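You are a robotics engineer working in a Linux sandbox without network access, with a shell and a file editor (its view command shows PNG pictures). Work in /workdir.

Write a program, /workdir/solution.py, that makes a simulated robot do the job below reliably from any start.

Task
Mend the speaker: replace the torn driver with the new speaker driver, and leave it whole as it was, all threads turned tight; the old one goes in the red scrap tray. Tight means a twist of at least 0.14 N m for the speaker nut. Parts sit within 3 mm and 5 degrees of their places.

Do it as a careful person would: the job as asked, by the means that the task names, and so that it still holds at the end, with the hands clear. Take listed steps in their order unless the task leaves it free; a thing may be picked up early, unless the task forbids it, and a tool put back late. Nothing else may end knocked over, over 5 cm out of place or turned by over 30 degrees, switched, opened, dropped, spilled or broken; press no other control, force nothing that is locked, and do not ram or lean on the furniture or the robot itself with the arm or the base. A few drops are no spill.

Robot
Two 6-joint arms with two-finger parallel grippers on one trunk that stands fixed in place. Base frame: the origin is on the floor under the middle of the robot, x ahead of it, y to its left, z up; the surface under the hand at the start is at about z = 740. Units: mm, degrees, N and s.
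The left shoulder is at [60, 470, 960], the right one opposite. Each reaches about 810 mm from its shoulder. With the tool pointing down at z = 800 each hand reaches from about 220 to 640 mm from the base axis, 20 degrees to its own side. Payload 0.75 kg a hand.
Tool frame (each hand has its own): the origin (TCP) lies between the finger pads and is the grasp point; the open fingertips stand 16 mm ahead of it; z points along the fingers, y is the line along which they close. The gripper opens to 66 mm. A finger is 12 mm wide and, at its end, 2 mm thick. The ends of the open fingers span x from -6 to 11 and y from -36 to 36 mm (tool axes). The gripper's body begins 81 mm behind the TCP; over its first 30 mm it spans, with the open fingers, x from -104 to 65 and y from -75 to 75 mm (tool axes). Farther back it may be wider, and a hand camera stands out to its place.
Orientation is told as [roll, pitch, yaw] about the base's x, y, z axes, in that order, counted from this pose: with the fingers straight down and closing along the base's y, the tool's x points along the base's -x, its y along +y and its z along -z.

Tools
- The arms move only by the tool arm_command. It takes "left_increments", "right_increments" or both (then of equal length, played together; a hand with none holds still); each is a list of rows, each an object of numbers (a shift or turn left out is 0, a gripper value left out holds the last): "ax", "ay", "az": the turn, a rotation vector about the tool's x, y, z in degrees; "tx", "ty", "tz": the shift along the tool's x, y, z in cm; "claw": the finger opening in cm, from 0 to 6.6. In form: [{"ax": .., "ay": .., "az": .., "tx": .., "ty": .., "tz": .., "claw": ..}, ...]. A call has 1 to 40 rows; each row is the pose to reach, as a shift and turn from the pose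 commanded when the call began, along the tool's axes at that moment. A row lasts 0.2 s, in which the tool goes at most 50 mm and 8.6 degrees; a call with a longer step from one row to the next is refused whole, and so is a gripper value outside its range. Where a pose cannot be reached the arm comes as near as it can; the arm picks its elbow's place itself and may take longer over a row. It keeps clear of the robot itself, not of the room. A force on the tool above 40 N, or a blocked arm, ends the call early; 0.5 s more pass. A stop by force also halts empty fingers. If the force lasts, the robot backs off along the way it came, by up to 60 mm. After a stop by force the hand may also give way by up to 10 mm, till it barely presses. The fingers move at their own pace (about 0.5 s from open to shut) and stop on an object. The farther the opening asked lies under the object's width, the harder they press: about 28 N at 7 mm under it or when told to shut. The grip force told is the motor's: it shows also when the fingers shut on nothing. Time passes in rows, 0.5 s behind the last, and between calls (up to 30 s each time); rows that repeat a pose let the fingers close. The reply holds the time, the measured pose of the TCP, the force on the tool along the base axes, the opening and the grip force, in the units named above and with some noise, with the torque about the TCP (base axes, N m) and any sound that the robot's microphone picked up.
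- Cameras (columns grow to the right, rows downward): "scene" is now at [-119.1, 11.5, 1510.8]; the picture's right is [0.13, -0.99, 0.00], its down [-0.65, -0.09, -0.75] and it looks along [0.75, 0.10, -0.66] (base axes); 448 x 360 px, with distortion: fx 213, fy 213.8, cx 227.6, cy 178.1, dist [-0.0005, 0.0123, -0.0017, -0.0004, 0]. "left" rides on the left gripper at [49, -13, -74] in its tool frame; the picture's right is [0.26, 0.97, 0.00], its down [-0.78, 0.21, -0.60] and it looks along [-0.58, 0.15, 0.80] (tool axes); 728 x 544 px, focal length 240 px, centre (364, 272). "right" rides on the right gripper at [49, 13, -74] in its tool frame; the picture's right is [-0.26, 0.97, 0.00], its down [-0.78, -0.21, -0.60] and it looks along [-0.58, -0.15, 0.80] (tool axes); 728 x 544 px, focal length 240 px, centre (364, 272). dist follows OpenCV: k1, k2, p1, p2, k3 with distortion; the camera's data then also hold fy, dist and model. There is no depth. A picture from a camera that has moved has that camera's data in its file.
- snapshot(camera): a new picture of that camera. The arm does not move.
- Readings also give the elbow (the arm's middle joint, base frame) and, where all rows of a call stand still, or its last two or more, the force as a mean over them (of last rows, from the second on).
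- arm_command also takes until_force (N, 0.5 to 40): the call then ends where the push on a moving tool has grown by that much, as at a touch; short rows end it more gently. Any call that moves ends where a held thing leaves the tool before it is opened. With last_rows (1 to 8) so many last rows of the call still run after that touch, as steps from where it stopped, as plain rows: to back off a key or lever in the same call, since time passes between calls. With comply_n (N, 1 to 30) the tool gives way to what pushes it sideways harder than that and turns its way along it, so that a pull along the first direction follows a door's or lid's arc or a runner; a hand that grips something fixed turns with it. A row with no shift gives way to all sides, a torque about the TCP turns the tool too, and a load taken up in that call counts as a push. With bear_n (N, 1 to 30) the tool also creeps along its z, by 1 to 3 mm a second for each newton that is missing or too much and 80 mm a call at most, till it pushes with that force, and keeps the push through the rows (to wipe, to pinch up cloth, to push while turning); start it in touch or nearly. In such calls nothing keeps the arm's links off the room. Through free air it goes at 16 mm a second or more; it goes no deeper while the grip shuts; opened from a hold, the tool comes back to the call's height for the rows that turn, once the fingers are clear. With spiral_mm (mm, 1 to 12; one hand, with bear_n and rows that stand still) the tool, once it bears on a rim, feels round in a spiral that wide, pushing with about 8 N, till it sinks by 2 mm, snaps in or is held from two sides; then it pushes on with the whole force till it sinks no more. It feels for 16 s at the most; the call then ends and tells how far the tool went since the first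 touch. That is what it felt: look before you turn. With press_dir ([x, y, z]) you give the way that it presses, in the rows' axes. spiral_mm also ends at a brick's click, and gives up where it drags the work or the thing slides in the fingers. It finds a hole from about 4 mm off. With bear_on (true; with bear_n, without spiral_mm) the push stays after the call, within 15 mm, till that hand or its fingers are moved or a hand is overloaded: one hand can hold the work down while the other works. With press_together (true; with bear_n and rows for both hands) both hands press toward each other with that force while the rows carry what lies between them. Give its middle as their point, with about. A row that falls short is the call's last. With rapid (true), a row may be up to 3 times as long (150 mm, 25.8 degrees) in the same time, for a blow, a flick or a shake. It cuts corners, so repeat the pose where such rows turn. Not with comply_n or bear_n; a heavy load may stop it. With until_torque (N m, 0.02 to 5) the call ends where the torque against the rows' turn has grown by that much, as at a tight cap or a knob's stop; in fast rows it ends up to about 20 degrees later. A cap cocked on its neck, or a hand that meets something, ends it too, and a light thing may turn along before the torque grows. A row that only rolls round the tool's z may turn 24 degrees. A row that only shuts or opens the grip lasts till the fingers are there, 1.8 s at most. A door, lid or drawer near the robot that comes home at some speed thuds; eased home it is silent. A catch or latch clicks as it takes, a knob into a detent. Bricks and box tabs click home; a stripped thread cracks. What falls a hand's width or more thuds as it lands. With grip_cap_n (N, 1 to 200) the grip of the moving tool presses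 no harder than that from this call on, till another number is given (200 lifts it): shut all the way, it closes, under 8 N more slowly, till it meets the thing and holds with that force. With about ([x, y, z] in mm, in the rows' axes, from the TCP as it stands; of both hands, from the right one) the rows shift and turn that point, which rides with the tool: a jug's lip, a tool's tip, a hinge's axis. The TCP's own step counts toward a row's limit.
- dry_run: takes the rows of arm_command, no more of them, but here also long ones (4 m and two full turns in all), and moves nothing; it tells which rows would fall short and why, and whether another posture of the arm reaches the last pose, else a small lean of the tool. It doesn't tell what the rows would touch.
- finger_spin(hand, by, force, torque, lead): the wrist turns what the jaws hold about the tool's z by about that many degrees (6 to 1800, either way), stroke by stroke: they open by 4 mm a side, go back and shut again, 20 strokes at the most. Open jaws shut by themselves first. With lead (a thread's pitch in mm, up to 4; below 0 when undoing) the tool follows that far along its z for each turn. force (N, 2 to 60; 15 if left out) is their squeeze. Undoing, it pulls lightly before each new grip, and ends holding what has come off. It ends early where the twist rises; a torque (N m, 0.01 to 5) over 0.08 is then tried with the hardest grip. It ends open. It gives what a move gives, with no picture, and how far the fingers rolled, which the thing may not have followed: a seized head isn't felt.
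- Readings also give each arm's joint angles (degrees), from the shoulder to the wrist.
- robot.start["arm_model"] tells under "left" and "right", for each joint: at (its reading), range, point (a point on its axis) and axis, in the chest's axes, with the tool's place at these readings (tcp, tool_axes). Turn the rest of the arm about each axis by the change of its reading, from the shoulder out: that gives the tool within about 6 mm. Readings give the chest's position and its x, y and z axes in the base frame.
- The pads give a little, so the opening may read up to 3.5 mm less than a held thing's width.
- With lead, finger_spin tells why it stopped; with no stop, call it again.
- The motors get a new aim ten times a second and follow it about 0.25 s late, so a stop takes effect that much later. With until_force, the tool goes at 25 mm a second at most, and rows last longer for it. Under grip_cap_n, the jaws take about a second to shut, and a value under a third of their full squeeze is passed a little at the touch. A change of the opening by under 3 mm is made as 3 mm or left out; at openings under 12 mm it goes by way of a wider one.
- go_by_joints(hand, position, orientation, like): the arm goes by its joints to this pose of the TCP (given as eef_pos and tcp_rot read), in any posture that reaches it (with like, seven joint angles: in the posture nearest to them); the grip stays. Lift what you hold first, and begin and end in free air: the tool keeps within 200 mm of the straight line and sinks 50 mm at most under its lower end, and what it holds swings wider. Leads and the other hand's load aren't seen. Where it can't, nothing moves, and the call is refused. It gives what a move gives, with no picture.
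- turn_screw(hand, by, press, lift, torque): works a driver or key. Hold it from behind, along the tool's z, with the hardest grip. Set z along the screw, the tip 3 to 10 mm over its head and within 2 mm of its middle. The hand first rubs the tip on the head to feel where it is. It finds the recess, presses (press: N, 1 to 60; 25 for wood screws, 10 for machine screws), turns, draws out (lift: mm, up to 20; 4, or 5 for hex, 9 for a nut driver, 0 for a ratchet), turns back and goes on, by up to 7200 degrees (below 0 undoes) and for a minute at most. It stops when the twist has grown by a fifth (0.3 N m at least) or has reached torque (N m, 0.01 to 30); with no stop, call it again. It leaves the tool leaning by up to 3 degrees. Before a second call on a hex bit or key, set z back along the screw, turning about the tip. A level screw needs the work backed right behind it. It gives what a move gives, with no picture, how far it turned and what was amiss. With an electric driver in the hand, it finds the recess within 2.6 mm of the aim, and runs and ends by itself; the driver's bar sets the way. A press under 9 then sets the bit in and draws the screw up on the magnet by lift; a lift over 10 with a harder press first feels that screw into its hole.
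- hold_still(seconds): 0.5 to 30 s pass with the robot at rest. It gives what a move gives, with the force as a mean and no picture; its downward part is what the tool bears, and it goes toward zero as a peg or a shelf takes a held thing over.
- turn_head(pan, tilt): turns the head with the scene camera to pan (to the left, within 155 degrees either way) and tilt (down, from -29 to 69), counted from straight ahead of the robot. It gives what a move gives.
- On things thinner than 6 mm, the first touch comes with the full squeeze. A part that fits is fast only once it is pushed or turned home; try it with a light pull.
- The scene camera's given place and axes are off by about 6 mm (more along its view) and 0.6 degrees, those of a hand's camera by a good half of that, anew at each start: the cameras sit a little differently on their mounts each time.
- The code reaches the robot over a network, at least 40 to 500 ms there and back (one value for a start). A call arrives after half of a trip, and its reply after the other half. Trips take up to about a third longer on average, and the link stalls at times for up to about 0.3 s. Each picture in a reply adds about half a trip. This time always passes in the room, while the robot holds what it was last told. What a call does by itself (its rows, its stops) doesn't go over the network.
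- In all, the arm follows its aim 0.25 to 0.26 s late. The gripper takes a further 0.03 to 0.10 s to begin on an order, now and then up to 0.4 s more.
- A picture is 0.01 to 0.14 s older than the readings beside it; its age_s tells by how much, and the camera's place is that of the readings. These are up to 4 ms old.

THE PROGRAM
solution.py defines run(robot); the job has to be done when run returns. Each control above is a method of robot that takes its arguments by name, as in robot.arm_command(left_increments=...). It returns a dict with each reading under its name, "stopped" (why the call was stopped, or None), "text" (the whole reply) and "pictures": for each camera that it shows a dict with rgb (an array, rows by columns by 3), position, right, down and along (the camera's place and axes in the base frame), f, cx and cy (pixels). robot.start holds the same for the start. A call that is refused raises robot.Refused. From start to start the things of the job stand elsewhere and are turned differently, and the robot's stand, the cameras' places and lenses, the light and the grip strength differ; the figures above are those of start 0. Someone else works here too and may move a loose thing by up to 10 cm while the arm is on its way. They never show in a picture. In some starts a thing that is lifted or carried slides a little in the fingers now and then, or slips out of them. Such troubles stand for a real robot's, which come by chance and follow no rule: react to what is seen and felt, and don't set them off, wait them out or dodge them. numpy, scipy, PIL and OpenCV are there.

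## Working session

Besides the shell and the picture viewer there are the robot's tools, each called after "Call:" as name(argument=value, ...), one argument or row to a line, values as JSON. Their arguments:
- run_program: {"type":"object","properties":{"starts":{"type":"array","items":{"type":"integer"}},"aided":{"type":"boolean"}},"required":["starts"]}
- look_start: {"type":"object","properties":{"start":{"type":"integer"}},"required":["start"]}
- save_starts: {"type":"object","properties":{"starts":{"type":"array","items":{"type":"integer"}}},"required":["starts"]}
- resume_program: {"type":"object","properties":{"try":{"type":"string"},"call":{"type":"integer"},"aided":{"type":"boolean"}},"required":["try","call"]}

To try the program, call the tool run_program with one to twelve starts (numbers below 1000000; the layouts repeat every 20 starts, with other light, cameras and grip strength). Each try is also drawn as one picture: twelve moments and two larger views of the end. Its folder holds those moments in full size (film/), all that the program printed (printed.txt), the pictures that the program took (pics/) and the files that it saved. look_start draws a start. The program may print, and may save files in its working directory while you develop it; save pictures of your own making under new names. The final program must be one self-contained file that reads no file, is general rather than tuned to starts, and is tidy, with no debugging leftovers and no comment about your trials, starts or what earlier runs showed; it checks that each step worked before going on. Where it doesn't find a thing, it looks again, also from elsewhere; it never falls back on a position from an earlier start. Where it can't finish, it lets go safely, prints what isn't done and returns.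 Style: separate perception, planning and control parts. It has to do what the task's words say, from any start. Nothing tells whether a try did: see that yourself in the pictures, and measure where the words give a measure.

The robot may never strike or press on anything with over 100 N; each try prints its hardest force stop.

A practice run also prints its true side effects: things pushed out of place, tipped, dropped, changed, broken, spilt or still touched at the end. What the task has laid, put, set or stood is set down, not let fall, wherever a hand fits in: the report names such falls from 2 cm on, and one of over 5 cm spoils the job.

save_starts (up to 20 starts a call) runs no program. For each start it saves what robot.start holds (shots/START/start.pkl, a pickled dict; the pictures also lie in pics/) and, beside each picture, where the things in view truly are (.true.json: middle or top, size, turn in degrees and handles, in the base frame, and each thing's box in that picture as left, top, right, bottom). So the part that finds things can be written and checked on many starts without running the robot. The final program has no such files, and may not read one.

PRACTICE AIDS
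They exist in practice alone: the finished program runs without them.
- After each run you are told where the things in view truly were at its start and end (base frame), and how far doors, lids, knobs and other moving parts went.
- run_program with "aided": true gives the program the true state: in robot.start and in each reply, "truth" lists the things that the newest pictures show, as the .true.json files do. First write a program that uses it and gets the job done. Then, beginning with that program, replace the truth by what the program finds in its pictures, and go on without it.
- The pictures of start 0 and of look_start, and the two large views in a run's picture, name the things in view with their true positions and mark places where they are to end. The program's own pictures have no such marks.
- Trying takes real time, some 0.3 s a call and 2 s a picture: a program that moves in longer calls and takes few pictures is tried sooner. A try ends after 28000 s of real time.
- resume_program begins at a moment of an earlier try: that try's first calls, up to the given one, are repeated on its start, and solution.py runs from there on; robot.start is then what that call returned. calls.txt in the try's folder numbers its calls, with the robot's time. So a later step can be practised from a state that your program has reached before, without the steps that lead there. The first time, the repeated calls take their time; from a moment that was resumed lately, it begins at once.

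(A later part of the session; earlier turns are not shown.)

```bash
cd /workdir && cat src/40_control*
```

```text
# =============================================================================
# Control: one arm
# =============================================================================

JOINT_PLAY = np.array([0.30, 0.74, 0.22, 0.18, 0.18, 0.35])      # degrees that friction holds a joint back
JOINT_STIFFNESS = np.radians([60, 200, 180, 70, 55, 20])         # N m a degree
MOMENT = 4300.0                                                  # the most that an arm lifts, in N mm about its shoulder
QUIVER_PHASES = np.radians([0, 90, 90, 180, 270, 45])


def eased(count):
    """Shares of a way that start and end gently."""
    shares = np.arange(1, count + 1) / count
    return 0.5 * shares + 0.5 * shares ** 2 * (3 - 2 * shares)


class Link:
    """The robot's controls; notes from the sounds in their replies whether the grille is latched."""

    def __init__(self, robot):
        self.robot, self.start, self.latched = robot, robot.start, True

    def call(self, control, **arguments):
        try:
            reply = getattr(self.robot, control)(**arguments)
        except self.robot.Refused as refusal:
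            raise Trouble(f"a call was refused ({refusal})") from refusal
        for sound in re.findall(r"\b(snap|pop)\b", reply["text"]):
            self.latched = sound == "snap"
        return reply


class Hand:
    """Moves one arm. Poses given to it are true ones: it allows for the joints' misreading,
    for their friction and for their giving way under a load."""

    def __init__(self, link, side):
        self.link, self.side = link, side
        self.chain = Chain(link.start, side)
        self.q = np.array(link.start[side + "_joint angles"], float)[Chain.JOINTS]
        self.offset = np.zeros(6)   # true joint angles less the read ones
        self.lag = np.zeros(6)      # commanded joint angles less the read ones
        self.lift = 0.0             # upward force that the hand is to exert
        self.friction = 1.0         # how much more than usual the joints stick in this posture
        self.held = None            # the thing in the fingers
        self.hold = None            # and its pose in the tool's frame
        self.partner = None         # the other hand
        self.absorb(link.start)
        self.from_camera = told_pose(link.start["pictures"][side]).inverse() @ self.pose

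    def take_angles(self, tool, rough):
        """The tool's pose is told more finely than the joint angles, so these are worked out from it."""
        exact = self.chain.solve(tool, rough)
        q = rough if exact is None or np.abs(exact - rough).max() > 1.5 else exact
        self.lag, self.q = self.lag - (q - self.q), q

    def absorb_picture(self, picture):
        self.take_angles(told_pose(picture) @ self.from_camera, self.q)

    def absorb(self, reply):
        """Takes over the readings of a reply."""
        side = self.side
        axes = Rotation.from_euler("xyz", reply[side + "_tcp_rot"], degrees=True).as_matrix()
        self.take_angles(Pose(reply[side + "_eef_pos"], axes @ TOOL_DOWN),
                         np.array(reply[side + "_joint angles"], float)[Chain.JOINTS])
        self.opening = float(reply[side + "_grip_width"])
        self.force = np.array(reply[side + "_force"], float)
        self.torque = np.array(reply[side + "_ft_torque"], float)
        self.stopped, self.text = reply["stopped"], reply["text"]
        if "commanded pose" in self.text:
            self.lag = np.zeros(6)

    @property
    def pose(self):
        return self.chain.pose(self.q + self.offset)

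    @property
    def pads(self):
        """The point between the middles of the pads."""
        return self.pose.apply([PAD, 0, 0])

    @property
    def twist(self):
        """The torque that the last joint exerts clockwise, seen from above, with its friction."""
        return float(-self.torque @ self.chain.pose(self.q).R[:, 2])

    @property
    def overlap(self):
        """How far the fingertips reach down past the top of the held thing."""
        return self.held.height - self.hold.local([PAD, 0, FINGERTIP])[2]

    def hang(self, pose):
        """How far the hand in this pose, with what it holds, reaches down from the TCP."""
        points = self.hold.apply(np.vstack([self.held.outline.points, np.zeros(3)])) if self.held else np.zeros((1, 3))
        return max(FINGERTIP, -(points @ pose.R[2]).min())

    def give(self, q):
        """The lag with which the joints exert one newton upward."""
        return np.degrees(self.chain.forward(q)[1][2]) / 1000 / JOINT_STIFFNESS

    def sag(self, q):
        return self.lift * self.give(q)

    def rows(self, commands, opening=None):
        """Rows for arm_command that lead through these commanded joint angles."""
        start = self.chain.pose(self.q + self.lag).inverse()
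        rows = []
        for q in commands:
            step = start @ self.chain.pose(q)
            row = dict(zip(("tx", "ty", "tz", "ax", "ay", "az"),
                           map(float, np.r_[step.p / 10, turn_vector(step.R)])))
            if opening is not None:
                row["claw"] = float(np.clip(opening, 0, OPEN)) / 10
            rows.append(row)
        return rows

    def spaced(self, commands, scale):
        """Splits steps that are too long for one row; rapid rows may be longer by a scale."""
        result, last = [], self.q + self.lag
        for q in commands:
            step = self.chain.pose(last).step_to(self.chain.pose(q))
            count = int(max(np.linalg.norm(step[:3]) / 44, np.linalg.norm(step[3:]) / 7.8,
                            np.abs(q - last).max() / 12) / scale) + 1
            result += [last + (q - last) * k / count for k in range(1, count + 1)]
            last = q
        return result

    def send(self, commands, opening=None, **options):
        """Plays commanded joint angles; False if the robot stopped before their end."""
        commands = self.spaced(commands, 3.0 if "rapid" in options else 1.0)
        for first in range(0, len(commands), 40):
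            part = commands[first:first + 40]
            reply = self.link.call("arm_command", **{self.side + "_increments": self.rows(part, opening)}, **options)
            self.lag = part[-1] - self.q
            self.absorb(reply)
            self.partner.absorb(reply)
            note(f"  {self.side[0]} #{calls()} t={reply['time']} n={len(part)} p={self.pose.p.round(1)} q6={self.q[5]:.0f} lag={self.lag.round(1)} F={self.force} T={self.torque} w={self.opening} g={reply[self.side + '_grasp_force']} {options or ''} {extra(reply)} {brief(reply)}")  # DBG
            if self.held and ("left the tool" in self.text or self.opening < self.held.width - 7):
                thing, self.held, self.lift = self.held, None, 0.0
                raise Slipped(thing, self.pose @ self.hold)
            if "out of reach" in self.text:
                short, self.lag = np.abs(self.lag).max(), self.sag(self.q)
                if short > 6:
                    raise Trouble(f"the {self.side} arm could not go its way")
            if self.stopped:
                break
        return not self.stopped

    def within_reach(self, pose):
        """This pose, drawn towards the shoulder as far as the arm's length and strength need it."""
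        wrist = self.chain.wrist(pose)
        too_far = np.linalg.norm(wrist[:2]) - np.sqrt(max(STRETCH ** 2 - wrist[2] ** 2, 0.0))
        if self.held:
            too_far = max(too_far, np.linalg.norm((pose.p - self.chain.shoulder)[:2]) - MOMENT / self.held.weight)
        return pose.shifted(-unit(wrist * [1, 1, 0]) * max(too_far, 0.0))

    def path(self, goals, pace):
        """Read joint angles, about pace mm apart, along the straight ways from pose to pose."""
        start, q, path = self.pose, self.q + self.offset, []
        for goal in goals:
            near = np.abs(start.step_to(goal)[3:]).max() < 15 and np.linalg.norm(goal.p - start.p) < 100
            end = self.chain.solve(goal, q) if near else self.chain.posture(goal)
            if self.chain.slack(end) < 0:
                raise Trouble(f"the {self.side} hand cannot reach {goal.p.round()}")
            count = int(np.ceil(1.3 * max(np.linalg.norm(goal.p - start.p) / pace, np.abs(end - q).max() / 7, 0.5)))
            for share in eased(count):
                seed = q + (end - q) * share
                straight = self.chain.solve(Pose(start.p + (goal.p - start.p) * share, self.chain.pose(seed).R), seed)
                usable = self.chain.slack(straight) > 0 and np.abs(straight - seed).max() < 40
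                path.append((straight if usable else seed) - self.offset)
            start, q = goal, end
        return path

    def led(self, path):
        """Commands that make the joints follow a path: each leads by its friction's play."""
        commands, last, lead = [], self.q, np.clip(self.lag - self.sag(self.q), -JOINT_PLAY, JOINT_PLAY)
        for q in path:
            moving = np.abs(q - last) > 0.03
            lead, last = np.where(moving, np.sign(q - last) * JOINT_PLAY, lead), np.where(moving, q, last)
            commands.append(q + self.sag(q) + lead)
        return commands

    def reach(self, *goals, pace=30.0, opening=None):
        """Goes straight from pose to pose; the hand may touch something on the way."""
        if not self.send(self.led(self.path(goals, pace)), opening):
            raise Trouble(f"the {self.side} hand was stopped")

    def move(self, *goals, pace=30.0, opening=None):
        """The same through free air, where the joints cannot lag by much."""
        self.reach(*goals, pace=pace, opening=opening)
        sag = self.sag(self.q)
        self.lag = sag + np.clip(self.lag - sag, -2.2 * JOINT_PLAY, 2.2 * JOINT_PLAY)
        self.friction = 1.0

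    def quivering(self, steps):
        """Commands for steps of joint angles, upward force and strength of quiver.

        Quivering frees the joints of their friction: they come to rest at their command, and yield to what guides them.
        """
        return [q + force * self.give(q) + strength * self.friction * JOINT_PLAY * np.sin(np.pi / 3 * k + QUIVER_PHASES)
                for k, (q, force, strength) in enumerate(steps)]

    def glide(self, goal, pace=1.6, calming=16, lift=None):
        """Goes to a pose quivering, changes there to exerting this upward force, and calms down."""
        steps = [(q, self.lift, 1.7) for q in self.path([goal], pace)]
        end = steps[-1][0]
        if lift is not None:
            steps += [(end, force, 1.7) for force in np.linspace(self.lift, lift, 9)]
            self.lift = lift
        steps += [(end, self.lift, strength) for strength in (*np.linspace(1.7, 0.65, calming), 0, 0)]
        if not self.send(self.quivering(steps)):
            raise Trouble(f"the {self.side} hand was stopped")

    def learn_rest(self, kept):
        """At rest in free air, puts most of the lag that is left down to where the command truly stands."""
        sag = self.sag(self.q)
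        self.lag = sag + kept * (self.lag - sag)

    def settle(self, goal, tolerance=1.0, pace=8.0):
        """Comes to rest at a pose, quivering harder as long as it falls short."""
        for attempt, kept in enumerate((0.2, 0.5, 0.5, 0.6)):
            self.friction = max(self.friction, 1 + 0.2 * (attempt - 1))
            self.glide(goal, pace)
            error = self.pose.step_to(goal)
            if error[2] < -9:
                raise Trouble(f"the {self.side} hand has come down on something")
            self.learn_rest(kept)
            note(f"    settle {error.round(1)}")  # DBG
            if np.linalg.norm(error[:2]) < tolerance + 0.7 * attempt and abs(error[2]) < 1.8 + 0.2 * attempt:
                break

    def bear(self, lift, rows=3):
        """Changes the upward force that the hand exerts where it is."""
        before = self.sag(self.q)
        self.lift = lift
        change = self.sag(self.q) - before
        if not self.send([self.q + self.lag + change * (k + 1) / rows for k in range(rows)]):
            self.lift = self.partner.lift = 0.0
            raise Trouble(f"the {self.side} hand was stopped")

    def over(self, centre, angle):
        """Read joint angles with the tool upright, its pads round a point and its last joint at this angle."""
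        q = np.r_[self.q[:5], angle] + self.offset
        axes = self.chain.pose(q).R
        axes = turn(np.degrees(np.cross(axes[:, 2], -UP))) @ axes
        return self.chain.solve(Pose(centre - PAD * axes[:, 0], axes), q) - self.offset

    def arc(self, centre, angle, pace):
        """The way, in steps of about pace degrees, on which the tool turns round a point to this angle."""
        angles = np.linspace(self.q[5], angle, int(abs(angle - self.q[5]) / pace) + 2)
        return [self.over(centre, step) for step in angles[1:]]

    def spin(self, centre, angle, hop=None, **options):
        """Turns the tool briskly round a point and calms down; False if it was stopped.

        With a hop, the tool turns that much higher up and comes down only then.
        """
        path = self.arc(centre + UP * (hop or 0), angle, 21.0)
        calming = len(path)
        if hop is not None:
            path += [self.over(centre + UP * hop * max(share, 0), angle) for share in np.linspace(0.75, -2, 12)]
            calming = 12
        strengths = [*[1.7] * (len(path) - calming), *np.linspace(1.7, 0.65, calming), 0, 0, 0]
        steps = zip(path + path[-1:] * 3, [self.lift] * len(strengths), np.outer(strengths, [1, 1, 1, 1, 1, 0]))
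        return self.send(self.quivering(steps), rapid=True, **options)

    def roll(self, centre, angle, pace, rest=0, **options):
        """Turns the tool steadily round a point and rests for some rows; False if it was stopped."""
        path = self.arc(centre, angle, pace)
        return self.send([q + self.sag(q) for q in path + path[-1:] * rest], **options)

    def grip(self, opening):
        self.send([self.q + self.lag] * 2, opening)
```

```bash
cd /workdir && cat src/44_mechanic*
```

```text
# =============================================================================
# Control: finding, taking and setting down
# =============================================================================

PARKING = {"left": tool_pose((340, 470, 1000)), "right": tool_pose((340, -470, 1000))}
HEAD_TURNS = [(8, 41), (-12, 46), (28, 46), (8, 58)]
TOUR = {"left": [(x, y) for x in (300, 440, 560) for y in (420, 150)],
        "right": [(x, y) for x in (300, 440, 560) for y in (-340, -110)]}


class Mechanic:
    """The two hands, guided by the cameras."""

    def __init__(self, robot):
        self.link, self.kit = Link(robot), Kit()
        self.left, self.right = self.hands = [Hand(self.link, side) for side in ("left", "right")]
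        self.left.partner, self.right.partner = self.right, self.left
        self.survey = Survey(self.hands, self.kit.things)
        self.sight = Sight(self.link, self.survey, self.kit)
        self.bench = None

    def nearest(self, point):
        return min(self.hands, key=lambda hand: np.linalg.norm(point - hand.chain.shoulder))

    def cross(self, hand, goal, opening=None):
        """Goes to a pose, over the things that stand in the way."""
        start = hand.pose
        floor = BOARD if hand.held is self.kit.speaker else BOARD + DRIVER_HEIGHT
        height = max(floor, skyline(self.kit, start.p, goal.p)) + max(hand.hang(start), hand.hang(goal)) + 14
        rise, descent = ([pose.raised(height - pose.p[2])] * int(pose.p[2] < height - 2) for pose in (start, goal))
        corners = rise + gateway(self.kit, hand, start, goal, height) + descent
        direct = np.linalg.norm((goal.p - start.p)[:2]) < 6 and start.R[:, 2] @ goal.R[:, 2] > 0.9
        hand.move(*([] if direct else map(hand.within_reach, corners)), goal, opening=opening)

    def park(self, hand):
        if np.linalg.norm(hand.pose.p - PARKING[hand.side].p) > 40:
            self.cross(hand, PARKING[hand.side])

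    def travel(self, hand, goal, opening=None):
        """Goes to a pose, with the other hand out of the way."""
        self.park(hand.partner)
        self.cross(hand, goal, opening)

    def glance(self, hand, thing, rise=160.0, spin=0.0, radius=150.0):
        """Looks for a thing from high over its place."""
        self.travel(hand, viewpoint(hand, thing.pose.p + UP * thing.height / 2, rise, spin), None if hand.held else OPEN)
        return self.sight.look(hand, thing, radius)

    def locate(self, thing, level=BOARD):
        """Finds a thing afresh: near its last place, else in the scene camera's pictures, else on a tour with the hands."""
        if thing.pose is not None:
            hand, last = self.nearest(thing.pose.p), thing.pose
            for rise, spin in ((160, 0), (200, 90), (200, -90)):
                self.survey.place(thing, last, 30.0)
                if self.glance(hand, thing, rise, spin):
                    return
                thing.fallen = True
        for pan, tilt in HEAD_TURNS if thing.width > 30 else ():
            for hand in self.hands:
                self.park(hand)
            self.link.call("turn_head", pan=pan, tilt=tilt)
            if self.sight.spot(self.sight.overview(), thing, level) and self.glance(self.nearest(thing.pose.p), thing):
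                return
        for hand in self.hands:
            for x, y in TOUR[hand.side]:
                self.survey.place(thing, Pose.level((x, y, level), 90.0), 30.0)
                if self.glance(hand, thing, 200.0, radius=200.0):
                    return
        thing.pose = None
        raise Trouble(f"the {thing.name} was not found")

    def search(self, thing, place):
        """Finds a thing that has got away at this place: on the speaker, or round about."""
        kit, hand = self.kit, self.left
        thing.shape, thing.fallen = thing.shapes[0], True
        kit.set_seated(thing, False)
        if thing.seat and kit.speaker.solid.gaps(kit.speaker.pose, [*place.p[:2], BOARD]) < thing.half[1] + 40:
            self.survey.loosen(kit.speaker, 3.0)
            for x, rise in ((-30, 170), (20, 200)):
                self.travel(hand, kit.speaker.pose @ tool_pose((x, 0, rise)), OPEN)
                view = self.sight.view(hand)
                self.sight.observe(hand, view, kit.speaker, 0)
                pose = self.sight.lodged(hand, view, thing, anywhere=True)
                if pose:
                    return kit.lodge(thing, pose)
        level = self.bench.level(place.p)
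        self.survey.place(thing, Pose.level([*place.p[:2], level], place.yaw), 30.0)
        self.locate(thing, level)

    def check(self, hand, thing):
        """Looks at a thing from where the hand is; breaks off the step unless it shows, lying as was thought."""
        shape = thing.shape
        if not self.sight.look(hand, thing):
            raise Strayed(thing)
        if thing.shape is not shape:
            raise Trouble(f"the {thing.name} lies on another side")

    def hover(self, hand, thing, grip):
        """Brings the open fingers over a thing, to right above this grip on it."""
        anchor, planned = self.kit.anchor(thing), self.kit.where(thing) @ grip
        back = 0 if anchor.round else 30 * unit(planned.R[:, 0] * [1, 1, 0])
        self.survey.loosen(anchor, 1.0)
        self.travel(hand, hand.within_reach(planned.raised(headroom(thing, grip) + 50).shifted(back)), OPEN)
        self.check(hand, anchor)
        if np.abs(planned.step_to(self.kit.where(thing) @ grip)).max() > 35:
            raise Trouble(f"the {anchor.name} has been moved")
        hand.move((self.kit.where(thing) @ grip).raised(headroom(thing, grip)), opening=opening_for(thing))
        self.aim(hand, thing, grip)

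    def aim(self, hand, thing, grip):
        """Looks at a thing from just over it and corrects the hand, till it stands right above this grip."""
        anchor = self.kit.anchor(thing)
        for _ in range(3):
            planned = self.kit.where(thing) @ grip
            self.check(hand, anchor)
            goal = self.kit.where(thing) @ grip
            change = np.abs(planned.step_to(goal)).max()
            if change < 6:
                return hand.settle(goal.raised(headroom(thing, grip)))
            if change > 35:
                break
            hand.move(goal.raised(headroom(thing, grip)))
        raise Trouble(f"the {anchor.name} does not keep its place")

    def close_on(self, hand, thing, grip):
        """Lowers the hovering hand and shuts the fingers on a thing."""
        place, depth = self.kit.where(thing), thing.height - thing.tip_z
        if depth > 20:      # no quivering till the fingertips are past the top
            astride = (place @ grip).raised(depth - 13)
            hand.reach(astride, pace=6.0)
            note("    ASTRIDE", astride.step_to(hand.pose).round(1), (hand.pose.local(astride.p)).round(1))  # DBG
            if hand.pose.p[2] > astride.p[2] + 8:
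                raise Trouble(f"a finger has come down on the {thing.name}")
        hand.settle(place @ grip, 2.5, 5.0)
        hand.grip(0)
        if not -5 < hand.opening - thing.width < 3:
            self.let_go(hand, thing)
            raise Trouble(f"the fingers did not get the {thing.name}")
        hand.held, hand.hold = thing, gripped_pose(thing, hand.pose.inverse() @ place)

    def let_go(self, hand, thing):
        """Opens the fingers and draws them clear of a thing."""
        hand.held, hand.lift = None, 0.0
        hand.send([hand.q] * 2, opening_for(thing))
        hand.reach(hand.pose @ Pose((0, 0, -45)) if thing.fallen else hand.pose.raised(thing.height - thing.tip_z + 14), pace=10.0)

    def take_up(self, hand, rise):
        """Looks how the gripped thing lies in the fingers, and lifts it off its place."""
        thing, start = hand.held, hand.pose
        self.sight.inspect(hand, self.sight.view(hand), standing=True)
        if thing.pose is None:
            self.kit.set_seated(thing, False)
            self.survey.loosen(self.kit.speaker, 1.5)
        else:
            thing.pose, thing.fallen = None, bool(thing.swing)
        hand.lift = thing.weight
        hand.glide(hand.within_reach(start.raised(rise)), 4.0)
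        if hand.pose.p[2] < start.p[2] + rise / 2:
            raise Trouble(f"the {thing.name} did not come up")

    def pick(self, carry):
        hand, thing = carry.hand, carry.thing
        self.hover(hand, thing, carry.grip)
        self.close_on(hand, thing, carry.grip)
        hand.hold = hand.hold @ Pose.level((0, 0, 0), -carry.spin)
        self.take_up(hand, 14.0 if thing.pose else 26.0)

    def put(self, hand, target, swung=None):
        """Sets the held thing down at a target; one that is swung there ends in its next shape at that other pose."""
        thing = hand.held
        self.travel(hand, (target @ hand.hold.inverse()).raised(14))
        self.sight.inspect(hand, self.sight.view(hand))
        goal = target @ hand.hold.inverse()
        hand.reach(goal.raised(max(target.p[2] + FINGERTIP - goal.p[2], 0.0) - 4), pace=4.0)
        hand.bear(-1.5)
        if swung:
            thing.shape = thing.then
            self.survey.place(thing, swung, 15.0)
        else:
            self.survey.place(thing, Pose.level([*(hand.pose @ hand.hold).p[:2], target.p[2]], target.yaw), 2.0, hand)
        self.let_go(hand, thing)

    def shift(self, hand, thing, target):
        """Takes a thing to a target with this hand."""
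        if hand.held is not thing:
            self.pick(plan_carry(self.kit, hand, thing, target))
        self.put(hand, target)

    def hand_on(self, thing, taker, near, footprints=()):
        """Puts a thing on a free place near a point, where the taker can pick it up."""
        plan = plan_handing(self.bench, self.hands, thing, taker, near, footprints)
        if plan is None:
            raise Hemmed(thing)
        self.shift(plan[0], thing, plan[1])

    def stand_up(self, thing):
        """Brings a tipped thing back onto its foot, swing by swing; moves it first where there is no room for one."""
        self.lay_down()
        for _ in range(7):
            plan = plan_swing(self.bench, self.hands, thing)
            if plan:
                carry, place = plan
                self.pick(carry)
                self.put(carry.hand, carry.target, place)
                self.locate(thing)
            else:
                self.hand_on(thing, self.nearest(thing.pose.p), thing.pose.p[:2])
            if not thing.swing:
                return
        raise Trouble(f"the {thing.name} could not be stood up")

    def fetch(self, hand, thing, target, into_speaker=False):
        """Gets a thing into a hand, gripped so that it can go to a target; first moves it within reach if need be."""
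        if thing not in (hand.held, hand.partner.held) and self.kit.where(thing) is None:
            self.locate(thing)
        if thing.swing:
            self.stand_up(thing)
        if hand.held is thing:
            return
        if hand.partner.held is thing or plan_carry(self.kit, hand, thing, target, into_speaker) is None:
            self.hand_on(thing, hand, RELAY_PLACE)
        carry = plan_carry(self.kit, hand, thing, target, into_speaker)
        if carry is None:
            raise Hemmed(thing)
        self.pick(carry)

    def free_hands(self):
        """After a trouble, eases both hands off whatever they touch; loose things stay in the fingers."""
        for hand in self.hands:
            if hand.held and hand.held.seated:
                hand.held = None
            hand.lift = hand.held.weight if hand.held else 0.0
            clear = 105 if hand.held is None else 20 if hand.held is self.kit.speaker else STUD_TOP + 8
            if hand.pose.p[2] - hand.hang(hand.pose) < BOARD + clear:
                opening = hand.opening + 16 if hand.opening > 8 else 13.0      # shut fingers may stand inside a part
                hand.send([hand.q + hand.sag(hand.q)] * 2, None if hand.held else opening)
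                hand.move(hand.within_reach(hand.pose.raised(30)), pace=15.0)

    def lay_down(self, footprints=()):
        """Puts whatever the hands hold on free places nearby."""
        for hand in self.hands:
            if hand.held:
                place = self.bench.place(hand.held, hand.pose.p[:2], lambda pose: can_put(self.kit, hand, hand.held, pose), footprints)
                if place is None:
                    raise Trouble(f"there is no place within reach for the {hand.held.name}")
                self.put(hand, place)
```

```bash
cd /workdir && sed -n 1,330p src/48_repair.py
```

```text
# =============================================================================
# Control: the steps of the repair
# =============================================================================

STROKE = (-135.0, 135.0)        # the last joint's angles between which a nut is turned; rising undoes it
SNUG, TIGHT, AMPLE = 0.09, 0.15, 0.22   # twists, in N m, at which a nut has met the plate, is tight and is amply so
SHORT = 0.5                     # how far over the plate brisk turning ends
HOP = 8.0                       # how far the open fingers rise off the plate before they turn back
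FEELING = 5.0                   # the push with which a part feels for its seat
STRAY = [40, 55, 9, 9, 9, 18]   # how far the speaker may shift and turn from the work place
NUDGES = np.array([(0, 0), (1, 0), (-1, 0), (0, 1), (0, -1)])


class Repair(Mechanic):
    """Each step brings the speaker one stage on, checks that, and may be called again after a trouble."""

    def __init__(self, robot):
        super().__init__(robot)
        self.home = self.work = None
        self.on_bench = False       # is the speaker to stay at the work place?
        self.leads = {}             # how far each kind of spin has to aim off
        self.drags = []             # the twists read while the nuts turned freely
        self.peaks = {nut: [] for nut in self.kit.nuts}     # the greatest twist of each go at tightening a nut

    def take_stock(self):
        kit = self.kit
        wanted = ((kit.speaker, BOARD), (kit.spare, BOARD), (kit.tray, TABLE))
        for hand in self.hands:
            self.park(hand)
        view = self.sight.overview()
        for thing, level in wanted:
            self.sight.spot(view, thing, level)
        for thing, level in wanted[:2]:
            self.locate(thing, level)
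        self.bench = Bench(view, kit)
        self.work = self.bench.work_place()

    def bring_spare(self, blocked=()):
        """Moves the new driver if it lies on these footprints or, if there is room for it nearer, too far off."""
        spare = self.kit.spare
        if spare.pose is None or touches(spare, blocked) or not can_take(self.kit, self.left, spare, spare.pose):
            plan = plan_handing(self.bench, self.hands, spare, self.left, (spare.pose or self.work).p[:2], blocked)
            if plan:
                self.shift(plan[0], spare, plan[1])
        if spare.pose is None or touches(spare, blocked):
            raise Trouble("the new driver is in the way")

    def carry_speaker(self, target):
        speaker = self.kit.speaker
        able = (hand for hand in self.hands if hand.held is speaker
                or hand.partner.held is not speaker and can_put(self.kit, hand, speaker, target))
        hand = next(able, None)
        if hand is None:
            raise Trouble("the speaker is out of reach")
        self.shift(hand, speaker, target)
        hand.move(hand.within_reach(hand.pose.raised(50)))
        self.check(hand, speaker)

    def bring_speaker(self):
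        speaker = self.kit.speaker
        if speaker.pose:
            self.survey.face(speaker, self.work.yaw)
            self.home = self.home or speaker.pose
            self.bring_spare(work_footprints(self.kit, self.work))
        self.carry_speaker(self.work)
        self.on_bench = True

    def speaker_astray(self):
        pose = self.kit.speaker.pose
        return pose is None or (np.abs(self.work.step_to(pose)) > STRAY).any() or not self.bench.bears(pose)

    def keep_speaker(self):
        """Brings the speaker back to the work place if it has strayed from there."""
        speaker = self.kit.speaker
        if self.work and speaker.pose is None and not any(hand.held is speaker for hand in self.hands):
            self.locate(speaker)
        if self.on_bench and self.speaker_astray():
            if speaker.pose:
                self.lay_down(work_footprints(self.kit, self.work))
            self.work = self.bench.work_place(self.kit.footprints(speaker))
            self.carry_speaker(self.work)

    def make_way(self, thing):
        """Moves what stands next to a thing that the fingers cannot get round."""
        kit = self.kit
        other = neighbour(kit, thing)
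        if other is kit.speaker and self.on_bench:
            self.work = self.bench.work_place(kit.footprints(other) + berth(thing), lambda pose: can_work(kit, self.left, pose))
            self.carry_speaker(self.work)
        elif other and other is not kit.speaker:
            self.hand_on(other, self.left, other.pose.p[:2], berth(thing))
        else:
            self.locate(thing, thing.pose.p[2])

    def return_speaker(self):
        self.on_bench = False
        self.carry_speaker(self.home)

    def set_aside(self, part, offset):
        """Puts a part that has come off on a free place, near one given in the speaker's frame."""
        if part.perch or any(hand.held is part for hand in self.hands):
            self.hand_on(part, self.left, self.kit.speaker.pose.apply([*offset, 0])[:2])

    def remove_grille(self):
        if self.kit.grille.seated:
            self.pull_grille()
        self.set_aside(self.kit.grille, (0, -110))

    def pull_grille(self):
        """The right hand holds the speaker down by its end, while the left pulls harder and harder."""
        kit, left, right = self.kit, self.left, self.right
        holding, pulling = tool_pose((-48, 0, 29), 0, 55), grip_pose(kit.grille, 0, -22)
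        before = holding @ Pose((0, 0, -80))
        if not self.glance(right, kit.speaker):
            raise Strayed(kit.speaker)
        self.hover(left, kit.grille, pulling)
        self.cross(right, kit.speaker.pose @ tool_pose((-165, 0, 135), 0, 45), OPEN)
        self.check(right, kit.speaker)
        right.move(kit.speaker.pose @ before)
        self.survey.distrust(right)
        self.check(right, kit.speaker)
        right.settle(kit.speaker.pose @ before)
        try:
            right.reach(kit.speaker.pose @ holding, pace=10.0)
            right.grip(0)
            right.bear(-8.0)
            if abs(right.opening - kit.speaker.width) > 4:
                raise Trouble("the fingers did not get the speaker")
            self.survey.loosen(kit.speaker, 4.0)
            self.aim(left, kit.grille, pulling)
            self.close_on(left, kit.grille, pulling)
            start = left.pose
            for pull in np.arange(5.0, 34.0, 2.0):
                if -right.lift < min(pull + 2, 24) and right.force[2] < 28:
                    right.bear(max(right.lift - 6, -25))
                left.bear(pull, 2)
                if not self.link.latched or left.pose.p[2] > start.p[2] + 9:
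                    break
            else:
                self.let_go(left, kit.grille)
                raise Trouble("the grille did not come off")
            kit.set_seated(kit.grille, False)
            self.link.latched = False
            left.lift = kit.grille.weight
            left.glide(start.raised(52), 8.0)
        finally:
            right.bear(0.0)
            right.grip(OPEN)
            right.reach(kit.speaker.pose @ before, kit.speaker.pose @ before.shifted((-40, 0, 40)), pace=15.0)
            self.survey.loosen(kit.speaker, 3.0)
        self.park(right)

    def nut_grip(self, nut):
        """The tool's pose round a nut on its stud, with the fingertips clear of the plate."""
        return (self.kit.where(nut) @ grip_pose(nut)).raised(max(1.5 - nut.proud, 0.0))

    def nut_centre(self, nut):
        """Where the pads belong on the nut that is between them."""
        return np.r_[self.left.pads[:2], self.nut_grip(nut).p[2]]

    def overshoot(self, nut):
        """How far the pads stand above their place on the nut."""
        return self.left.pads[2] - self.nut_centre(nut)[2]

    def check_pinch(self, nut, highest=5.0):
        if not (-3 < self.left.opening - nut.width < 3 and -5 < self.overshoot(nut) < highest):
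            self.leave_nut(nut)
            self.confirm(nut)
            raise Trouble("the fingers did not hold the nut")

    def whirl(self, kind, centre, angle, **options):
        """Spins the tool round a point, aiming off by what spins of this kind have missed it by."""
        hand, lead = self.left, self.leads.get(kind, np.zeros(3))
        free = hand.spin(centre + lead, angle, **options)
        if free:
            self.leads[kind] = np.clip(lead + 0.6 * (centre - hand.pads) * [1, 1, hand.opening > 30], -7, 7)
        return free

    def regrip(self, nut, angle):
        """Takes a new grip on a nut, with the last joint at this angle.

        A grip across the last one brings the nut to the middle of the pads.
        """
        hand, centre = self.left, self.nut_centre(nut)
        hand.lift = 0.0
        rising = hand.led([hand.over(centre + UP * HOP * share, hand.q[5]) for share in (0.5, 1.0)])
        hand.send([hand.over(centre, hand.q[5])] * 2 + rising, nut.width + 22)
        for hop in (HOP, 0.0, 0.0):
            self.whirl((nut, "open", round((angle - hand.q[5]) / 200)), centre, angle, hop=hop)
            note("   XERR", (hand.pose.local(centre) - [PAD, 0, 0]).round(1))  # DBG
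            if (np.abs(hand.pose.local(centre) - [PAD, 0, 0]) < [1.8, 4.0, 2.5]).all():
                break
        hand.grip(0)
        self.check_pinch(nut)

    def screw(self, nut, by, pace=None, rest=0, **options):
        """Turns the gripped nut out (or in) by this many degrees, briskly or at a pace; False if it grew stiff."""
        hand, start, centre = self.left, self.left.q[5], self.nut_centre(nut)
        hand.lift = -3.0 if pace else -2.0 * (by < 0)
        free = (hand.roll(centre, start + by, pace, rest, **options) if pace else
                self.whirl((nut, "shut", round(by / 200)), centre, start + by, **options))
        nut.proud = float(np.clip(nut.proud + PITCH * (hand.q[5] - start) / 360, 0.0, THREAD))
        note("   proud", round(nut.proud, 2), "twist", round(hand.twist, 2))  # DBG
        self.check_pinch(nut, 20.0 if by > 0 else 5.0)      # a nut that comes free rises with the hand
        return free

    def pinch_nut(self, nut):
        """Lowers the fingers round a nut on its stud and grips it twice, crosswise."""
        hand = self.left
        self.hover(hand, nut, grip_pose(nut))
        hand.glide(self.nut_grip(nut), 4.0, 8)
        hand.grip(0)
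        self.check_pinch(nut)
        self.regrip(nut, hand.q[5] - np.copysign(90, hand.q[5]))

    def follow_nut(self, nut):
        """The speaker has gone along with the gripped nut, and may have turned round it."""
        speaker, centre = self.kit.speaker, self.nut_centre(nut)
        speaker.pose = speaker.pose.shifted((centre - self.kit.where(nut).p) * [1, 1, 0])
        self.survey.swing(speaker, centre, 8.0)
        self.survey.loosen(speaker, 2.0)

    def leave_nut(self, nut):
        self.follow_nut(nut)
        self.let_go(self.left, nut)
        if not self.glance(self.left, self.kit.speaker, 110.0):
            raise Strayed(self.kit.speaker)

    def comes_up(self):
        """Tries with a light pull whether the gripped nut is free; if not, the hand eases off again."""
        hand, start = self.left, self.left.pose
        for lift in (4.0, 6.5):
            hand.glide(start, lift=lift)
            rise, pull = hand.pose.p[2] - start.p[2], -hand.force[2]
            note("PULL", round(rise, 1), hand.force)  # DBG
            if rise > max(2.2, 1.7 * pull - 1.2):
                return True
            if pull > 2.6:
                break
        hand.glide(start, calming=6, lift=0.0)
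        return False

    def take_nut(self, nut):
        self.follow_nut(nut)
        self.left.held, self.left.hold = nut, grip_pose(nut).inverse()
        self.take_up(self.left, 22.0)

    def undo_nut(self, nut):
        """A nut that has left its thread may bind on the stud, so the turning ends soon after that."""
        stroke = STROKE[1] - STROKE[0]
        self.pinch_nut(nut)
        self.screw(nut, np.clip(STROKE[1] - self.left.q[5], 30, 90), 6.0)
        for _ in range(16):
            remaining = (THREAD + 0.25 - nut.proud) * 360 / PITCH
            self.regrip(nut, STROKE[0])
            if remaining > stroke:
                self.screw(nut, stroke)
                if self.overshoot(nut) > 4 and self.comes_up():
                    return self.take_nut(nut)
                continue
            for by in (remaining, stroke - remaining):
                self.screw(nut, by, until_torque=SNUG + 0.03)
                if self.comes_up():
                    return self.take_nut(nut)
        self.leave_nut(nut)
        raise Trouble("a nut did not come free")

    def remove_nut(self, nut):
        if nut.seated:
            self.undo_nut(nut)
            self.check(self.left, self.kit.speaker)
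        self.set_aside(nut, (nut.seat.p[0], 88))

    def remove_plate(self):
        plate = self.kit.plate
        if plate.seated:
            self.pick(Carry(self.left, plate, grip_pose(plate), None))
        self.set_aside(plate, (200, -60))

    def find_torn(self):
        kit, hand = self.kit, self.left
        for x, rise in ((-20, 130), (0, 110), (-40, 150), (20, 120)):
            self.travel(hand, kit.speaker.pose @ tool_pose((x, 0, rise)), OPEN)
            view = self.sight.view(hand)
            well = self.sight.observe(hand, view, kit.speaker) and self.sight.torn_well(hand, view)
            if well:
                return kit.set_well(well)
        raise Trouble("the torn driver was not found")

    def scrap_torn(self):
        kit, hand = self.kit, self.right
        if not hand.held:
            self.locate(kit.tray, TABLE)
        self.fetch(hand, kit.torn, kit.tray.pose.raised(TRAY_FLOOR))
        self.survey.loosen(kit.tray, 2.0)
        self.travel(hand, kit.tray.pose.raised(TRAY_FLOOR + 90) @ hand.hold.inverse())
        self.check(hand, kit.tray)
        self.put(hand, kit.tray.pose.raised(TRAY_FLOOR))
        hand.move(hand.within_reach(hand.pose.raised(45)), opening=OPEN)
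        self.check(hand, kit.torn)
        if np.linalg.norm((kit.torn.pose.p - kit.tray.pose.p)[:2]) > 25:
            raise Trouble("the torn driver does not lie in the tray")

    def align(self, part, rise):
        """Looks at the speaker and the held part together; returns the tool's pose with the part seated."""
        kit, hand = self.kit, self.left

        def goal():
            return kit.speaker.pose @ part.seat.raised(part.proud) @ hand.hold.inverse()

        self.survey.loosen(kit.speaker, 1.0)
        side = np.copysign(1, kit.speaker.pose.local(hand.pose.p)[1])
        flank = kit.speaker.half[1] + part.half[1]
        asides = (0, 0) if part.round else side * (flank + np.array((23, 5) if side > 0 else (48, 20)))
        for second, aside in enumerate(asides):
            spot = hand.within_reach(goal().raised(rise).shifted(kit.speaker.pose.R[:, 1] * aside))
            if np.linalg.norm(spot.p - hand.pose.p) < 45 and hand.pose.p[2] > spot.p[2] - 6:
                hand.move(spot)
            else:
                self.travel(hand, spot)
            if second or part.round:
                hand.glide(spot, 8.0)
            view = self.sight.view(hand)
            if self.sight.inspect(hand, view) and hand.overlap < 3.5 and not part.round:
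                self.lay_down()
                raise Trouble(f"the {part.name} has slid to the fingertips")
            if not self.sight.observe(hand, view, kit.speaker) and not second:
                raise Strayed(kit.speaker)
```

```bash
cd /workdir && sed -n 330,600p src/48_repair.py
```

```text
                raise Strayed(kit.speaker)
        return goal()

    def lean_on(self, part, goal, ledge, nudge):
        """Brings the held part to just over a ledge, nudged aside, and lets it bear down there."""
        self.left.lift = part.weight
        self.left.glide(goal.shifted(self.kit.speaker.pose.R @ [*nudge, ledge + 1]), 2.5, 6, part.weight - FEELING)
        note("STAGE", ledge, nudge, goal.step_to(self.left.pose).round(1), self.left.force, truth_now(self, part))  # DBG

    def feel_in(self, part, goal, ledge):
        """Presses the held part on a ledge over its seat, here and round about, till it sinks past it."""
        for nudge in NUDGES:
            self.lean_on(part, goal, ledge, 2.0 * nudge)
            if self.left.pose.p[2] < goal.p[2] + ledge - min(3.0, 0.55 * ledge):
                return True
        return False

    def bed(self, part, goal):
        """Takes the held part the rest of its way; the grille is pressed, here and round about, till it snaps in."""
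        if part is not self.kit.grille:
            self.left.glide(goal, 2.5, 6)
            return True
        for nudge in NUDGES:
            self.lean_on(part, goal, DECK - SEAM, 3.0 * nudge)
            if self.press_home(self.left):
                return True
        return False

    def insert(self, part, ledges):
        """Lowers the held part onto its seat; ledges are the heights over it at which it may catch."""
        hand = self.left
        clear = max(ledges[0], STUD_TOP - part.seat.p[2] - part.proud) + 8
        for _ in range(3):
            goal = self.align(part, clear)
            if not part.round:
                hand.move(hand.pose.raised(12), goal.raised(clear + 12), goal.raised(clear), pace=20.0)
            hand.settle(goal.raised(ledges[0] + 6))
            if all(self.feel_in(part, goal, ledge) for ledge in ledges) and self.bed(part, goal):
                return
            hand.lift = part.weight
            hand.glide(goal.raised(clear), 4.0, 8)
        self.lay_down()
        part.fallen = True
        raise Trouble(f"the {part.name} did not go onto its seat")

    def fit(self, part, ledges):
        """Takes a part from the board and lowers it into its place in the speaker."""
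        self.fetch(self.left, part, self.kit.speaker.pose @ part.seat.raised(part.proud), True)
        self.insert(part, ledges)

    def leave(self, part):
        self.kit.set_seated(part, True)
        self.survey.loosen(self.kit.speaker, 1.5)
        self.let_go(self.left, part)

    def confirm(self, part):
        """Looks whether a part sits in its place in the speaker."""
        kit, hand, seat = self.kit, self.left, self.kit.where(part)
        for rise, back in ((30, 0), (55, -25)):
            self.travel(hand, seat @ grip_pose(part).shifted((back, 0, rise)), OPEN)
            view = self.sight.view(hand)
            pose = self.sight.observe(hand, view, kit.speaker) and self.sight.lodged(hand, view, part)
            if pose:
                kit.lodge(part, pose)
                break
        else:
            self.search(part, seat)
        if not part.seated:
            raise Trouble(f"the {part.name} does not sit in its place")

    def fit_spare(self):
        spare = self.kit.spare
        if not spare.seated:
            self.fit(spare, (DECK - DRIVER_SEAT, 6))
            self.leave(spare)
        self.confirm(spare)

    def fit_plate(self):
        plate = self.kit.plate
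        if not plate.seated:
            self.fit(plate, (STUD_TOP - PLATE_SEAT, 6))
            self.leave(plate)
        self.confirm(plate)

    def start_nut(self, nut):
        """Sets a nut on its stud and turns it in till it holds."""
        hand = self.left
        nut.proud = THREAD
        self.fit(nut, (STUD_TOP - NUT_SEAT - THREAD,))
        start = hand.q[5]
        hand.lift = -2.0
        hand.spin(hand.pads, STROKE[0])
        if self.comes_up():
            raise Trouble("a nut did not catch its thread")
        self.kit.set_seated(nut, True)
        nut.proud -= PITCH * (start - STROKE[0]) / 360
        hand.held = None

    def run_down(self, nut):
        """Turns a nut in briskly, till it stands just short of the plate."""
        self.pinch_nut(nut) if nut.seated else self.start_nut(nut)
        for _ in range(14):
            if nut.proud < SHORT + 0.05:
                break
            self.regrip(nut, STROKE[1])
            if self.screw(nut, max(STROKE[0] - STROKE[1], (SHORT - nut.proud) * 360 / PITCH), until_torque=SNUG + 0.03):
                self.drags.append(self.left.twist)
            elif nut.proud < SHORT + 1:
                break

    def place_nut(self, nut):
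        """The plate would tip under one nut alone, so the first one is left just short of it."""
        self.run_down(nut)
        self.leave_nut(nut)

    def wring(self, nut):
        """Turns the gripped nut on in small steps, reading the twist after each; returns the greatest."""
        drag, twists, peak, stiff = np.clip(np.median(self.drags or [0.08]), 0.04, 0.14), [], 0.0, 0
        while peak < AMPLE and stiff < 11 and self.left.q[5] > STROKE[0] - 20:
            self.screw(nut, -5.0, 3.0, 4)
            twists.append(self.left.twist - drag)
            peak = max(peak, sum(twists[-3:]) / 3)
            stiff += peak > SNUG
            if len(twists) > 7 and peak < SNUG / 2:
                break
        note("WRING", round(drag, 3), np.round(twists, 2), round(peak, 3))  # DBG
        return peak

    def is_tight(self, nut):
        """The twist reads roughly and the fingers slip at times, so it takes several stiff goes to be sure."""
        peaks = np.array(self.peaks[nut] + [0.0])
        return peaks.max() >= TIGHT and np.clip(peaks - 0.11, 0.0, 0.1).sum() >= 0.17

    def tighten_nut(self, nut):
        if not self.is_tight(nut):
            self.run_down(nut)
            for _ in range(10):
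                self.regrip(nut, STROKE[1])
                if not self.screw(nut, -190, 6.0, until_torque=SNUG):
                    self.peaks[nut].append(self.wring(nut))
                self.follow_nut(nut)
                if self.is_tight(nut) or self.speaker_astray():
                    break
            if max(self.peaks[nut] + [0.0]) < SNUG and self.comes_up():
                self.take_nut(nut)
            else:
                self.leave_nut(nut)
        if not self.is_tight(nut):
            raise Trouble("a nut did not grow tight")
        print(f"A nut is turned tight with {max(self.peaks[nut]):.2f} N m.")

    def press_home(self, hand):
        """Pushes harder and harder; tells whether the grille has snapped in."""
        start = hand.pose
        for push in np.arange(6.0, 36.0, 2.0):
            if self.link.latched or hand.force[2] > 34.5 or hand.pose.p[2] < start.p[2] - 9:
                break
            hand.bear(-push, 2)
        hand.bear(0.0)
        return self.link.latched

    def latch_grille(self):
        """If the grille sits loose on the speaker, presses on it with the fingertips."""
        if self.link.latched:
            return
        speaker = self.kit.speaker
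        carry = next(filter(None, (plan_carry(self.kit, hand, speaker, speaker.pose) for hand in self.hands)), None)
        if carry is None:
            raise Trouble("the speaker is out of reach")
        hand = carry.hand
        self.hover(hand, speaker, carry.grip)
        hand.grip(20.0)
        top = (speaker.pose @ carry.grip).raised(speaker.height - speaker.tip_z)
        hand.glide(top, 2.5, 6, -FEELING)
        self.press_home(hand)
        hand.reach(hand.within_reach(top.raised(25)))
        if not self.link.latched:
            raise Trouble("the grille did not snap in")

    def fit_grille(self):
        grille = self.kit.grille
        if grille.seated and not self.link.latched:
            self.pick(Carry(self.left, grille, grip_pose(grille), None))
        if not grille.seated:
            self.fit(grille, (STUD_TOP - SEAM, NUT_SEAT - SEAM, PLATE_SEAT - SEAM))
            self.leave(grille)
        self.confirm(grille)

    def stand_back(self):
        for hand in self.hands:
            self.park(hand)

    def recover(self, trouble):
        """Makes the hands and the notes on the things fit for another go at a step."""
        self.free_hands()
        if isinstance(trouble, Slipped):
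            self.search(trouble.thing, trouble.place)
        elif isinstance(trouble, Strayed):
            self.locate(trouble.thing, trouble.thing.pose.p[2])
        elif isinstance(trouble, Hemmed) and trouble.thing.pose:
            self.make_way(trouble.thing)

    def give_up(self):
        """Sets down what the hands hold and draws them back, as far as that can be done."""
        for action in (self.free_hands, self.lay_down, self.stand_back):
            try:
                action()
            except Exception as trouble:
                print(f"While letting go, {trouble}.")


def steps(repair):
    first, second = repair.kit.nuts
    return [("finding the speaker and the new driver", repair.take_stock),
            ("bringing the speaker within reach of both hands", repair.bring_speaker),
            ("taking the grille off", repair.remove_grille),
            ("bringing the new driver within reach", repair.bring_spare),
            ("taking the first nut off", lambda: repair.remove_nut(first)),
            ("taking the second nut off", lambda: repair.remove_nut(second)),
            ("taking the clamp plate off", repair.remove_plate),
            ("finding the torn driver", repair.find_torn),
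            ("putting the torn driver in the scrap tray", repair.scrap_torn),
            ("fitting the new driver", repair.fit_spare),
            ("fitting the clamp plate", repair.fit_plate),
            ("screwing the first nut on", lambda: repair.place_nut(first)),
            ("screwing the second nut on and tight", lambda: repair.tighten_nut(second)),
            ("screwing the first nut tight", lambda: repair.tighten_nut(first)),
            ("pressing the grille on", repair.fit_grille),
            ("putting the speaker back", repair.return_speaker),
            ("making sure that the grille is latched", repair.latch_grille),
            ("drawing the hands back", repair.stand_back)]


def attempt(repair, step, tries=8):
    """Does a step, again after each trouble; returns the last trouble if it never worked."""
    trouble = None
    for _ in range(tries):
        try:
            if trouble:
                repair.recover(trouble)
            repair.keep_speaker()
            step()
            return None
        except Exception as caught:     # whatever went wrong, the hands must still let go safely
            trouble = caught
            note("TROUBLE", caught, "" if isinstance(caught, Trouble) else traceback.format_exc())  # DBG
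    return trouble


def run(robot):
    robot = Counted(robot)  # DBG
    repair = Repair(robot)
    first, repair = restore(robot, repair)  # DBG
    todo, undone = steps(repair), []
    for index, (name, step) in enumerate(todo):
        if not checkpoint(index, first, name, repair):  # DBG
            continue  # DBG
        trouble = attempt(repair, step)
        if trouble:
            repair.give_up()
            print(f"Gave up {name}, as {trouble}.")
            undone.append(name)
            if step != repair.scrap_torn or repair.kit.torn.seated:     # the rest needs only the empty well
                undone += [later for later, _ in todo[index + 1:]]
                break
    print("Not done: " + "; ".join(undone) + "." if undone else "The speaker is mended and the torn driver lies in the scrap tray.")
```

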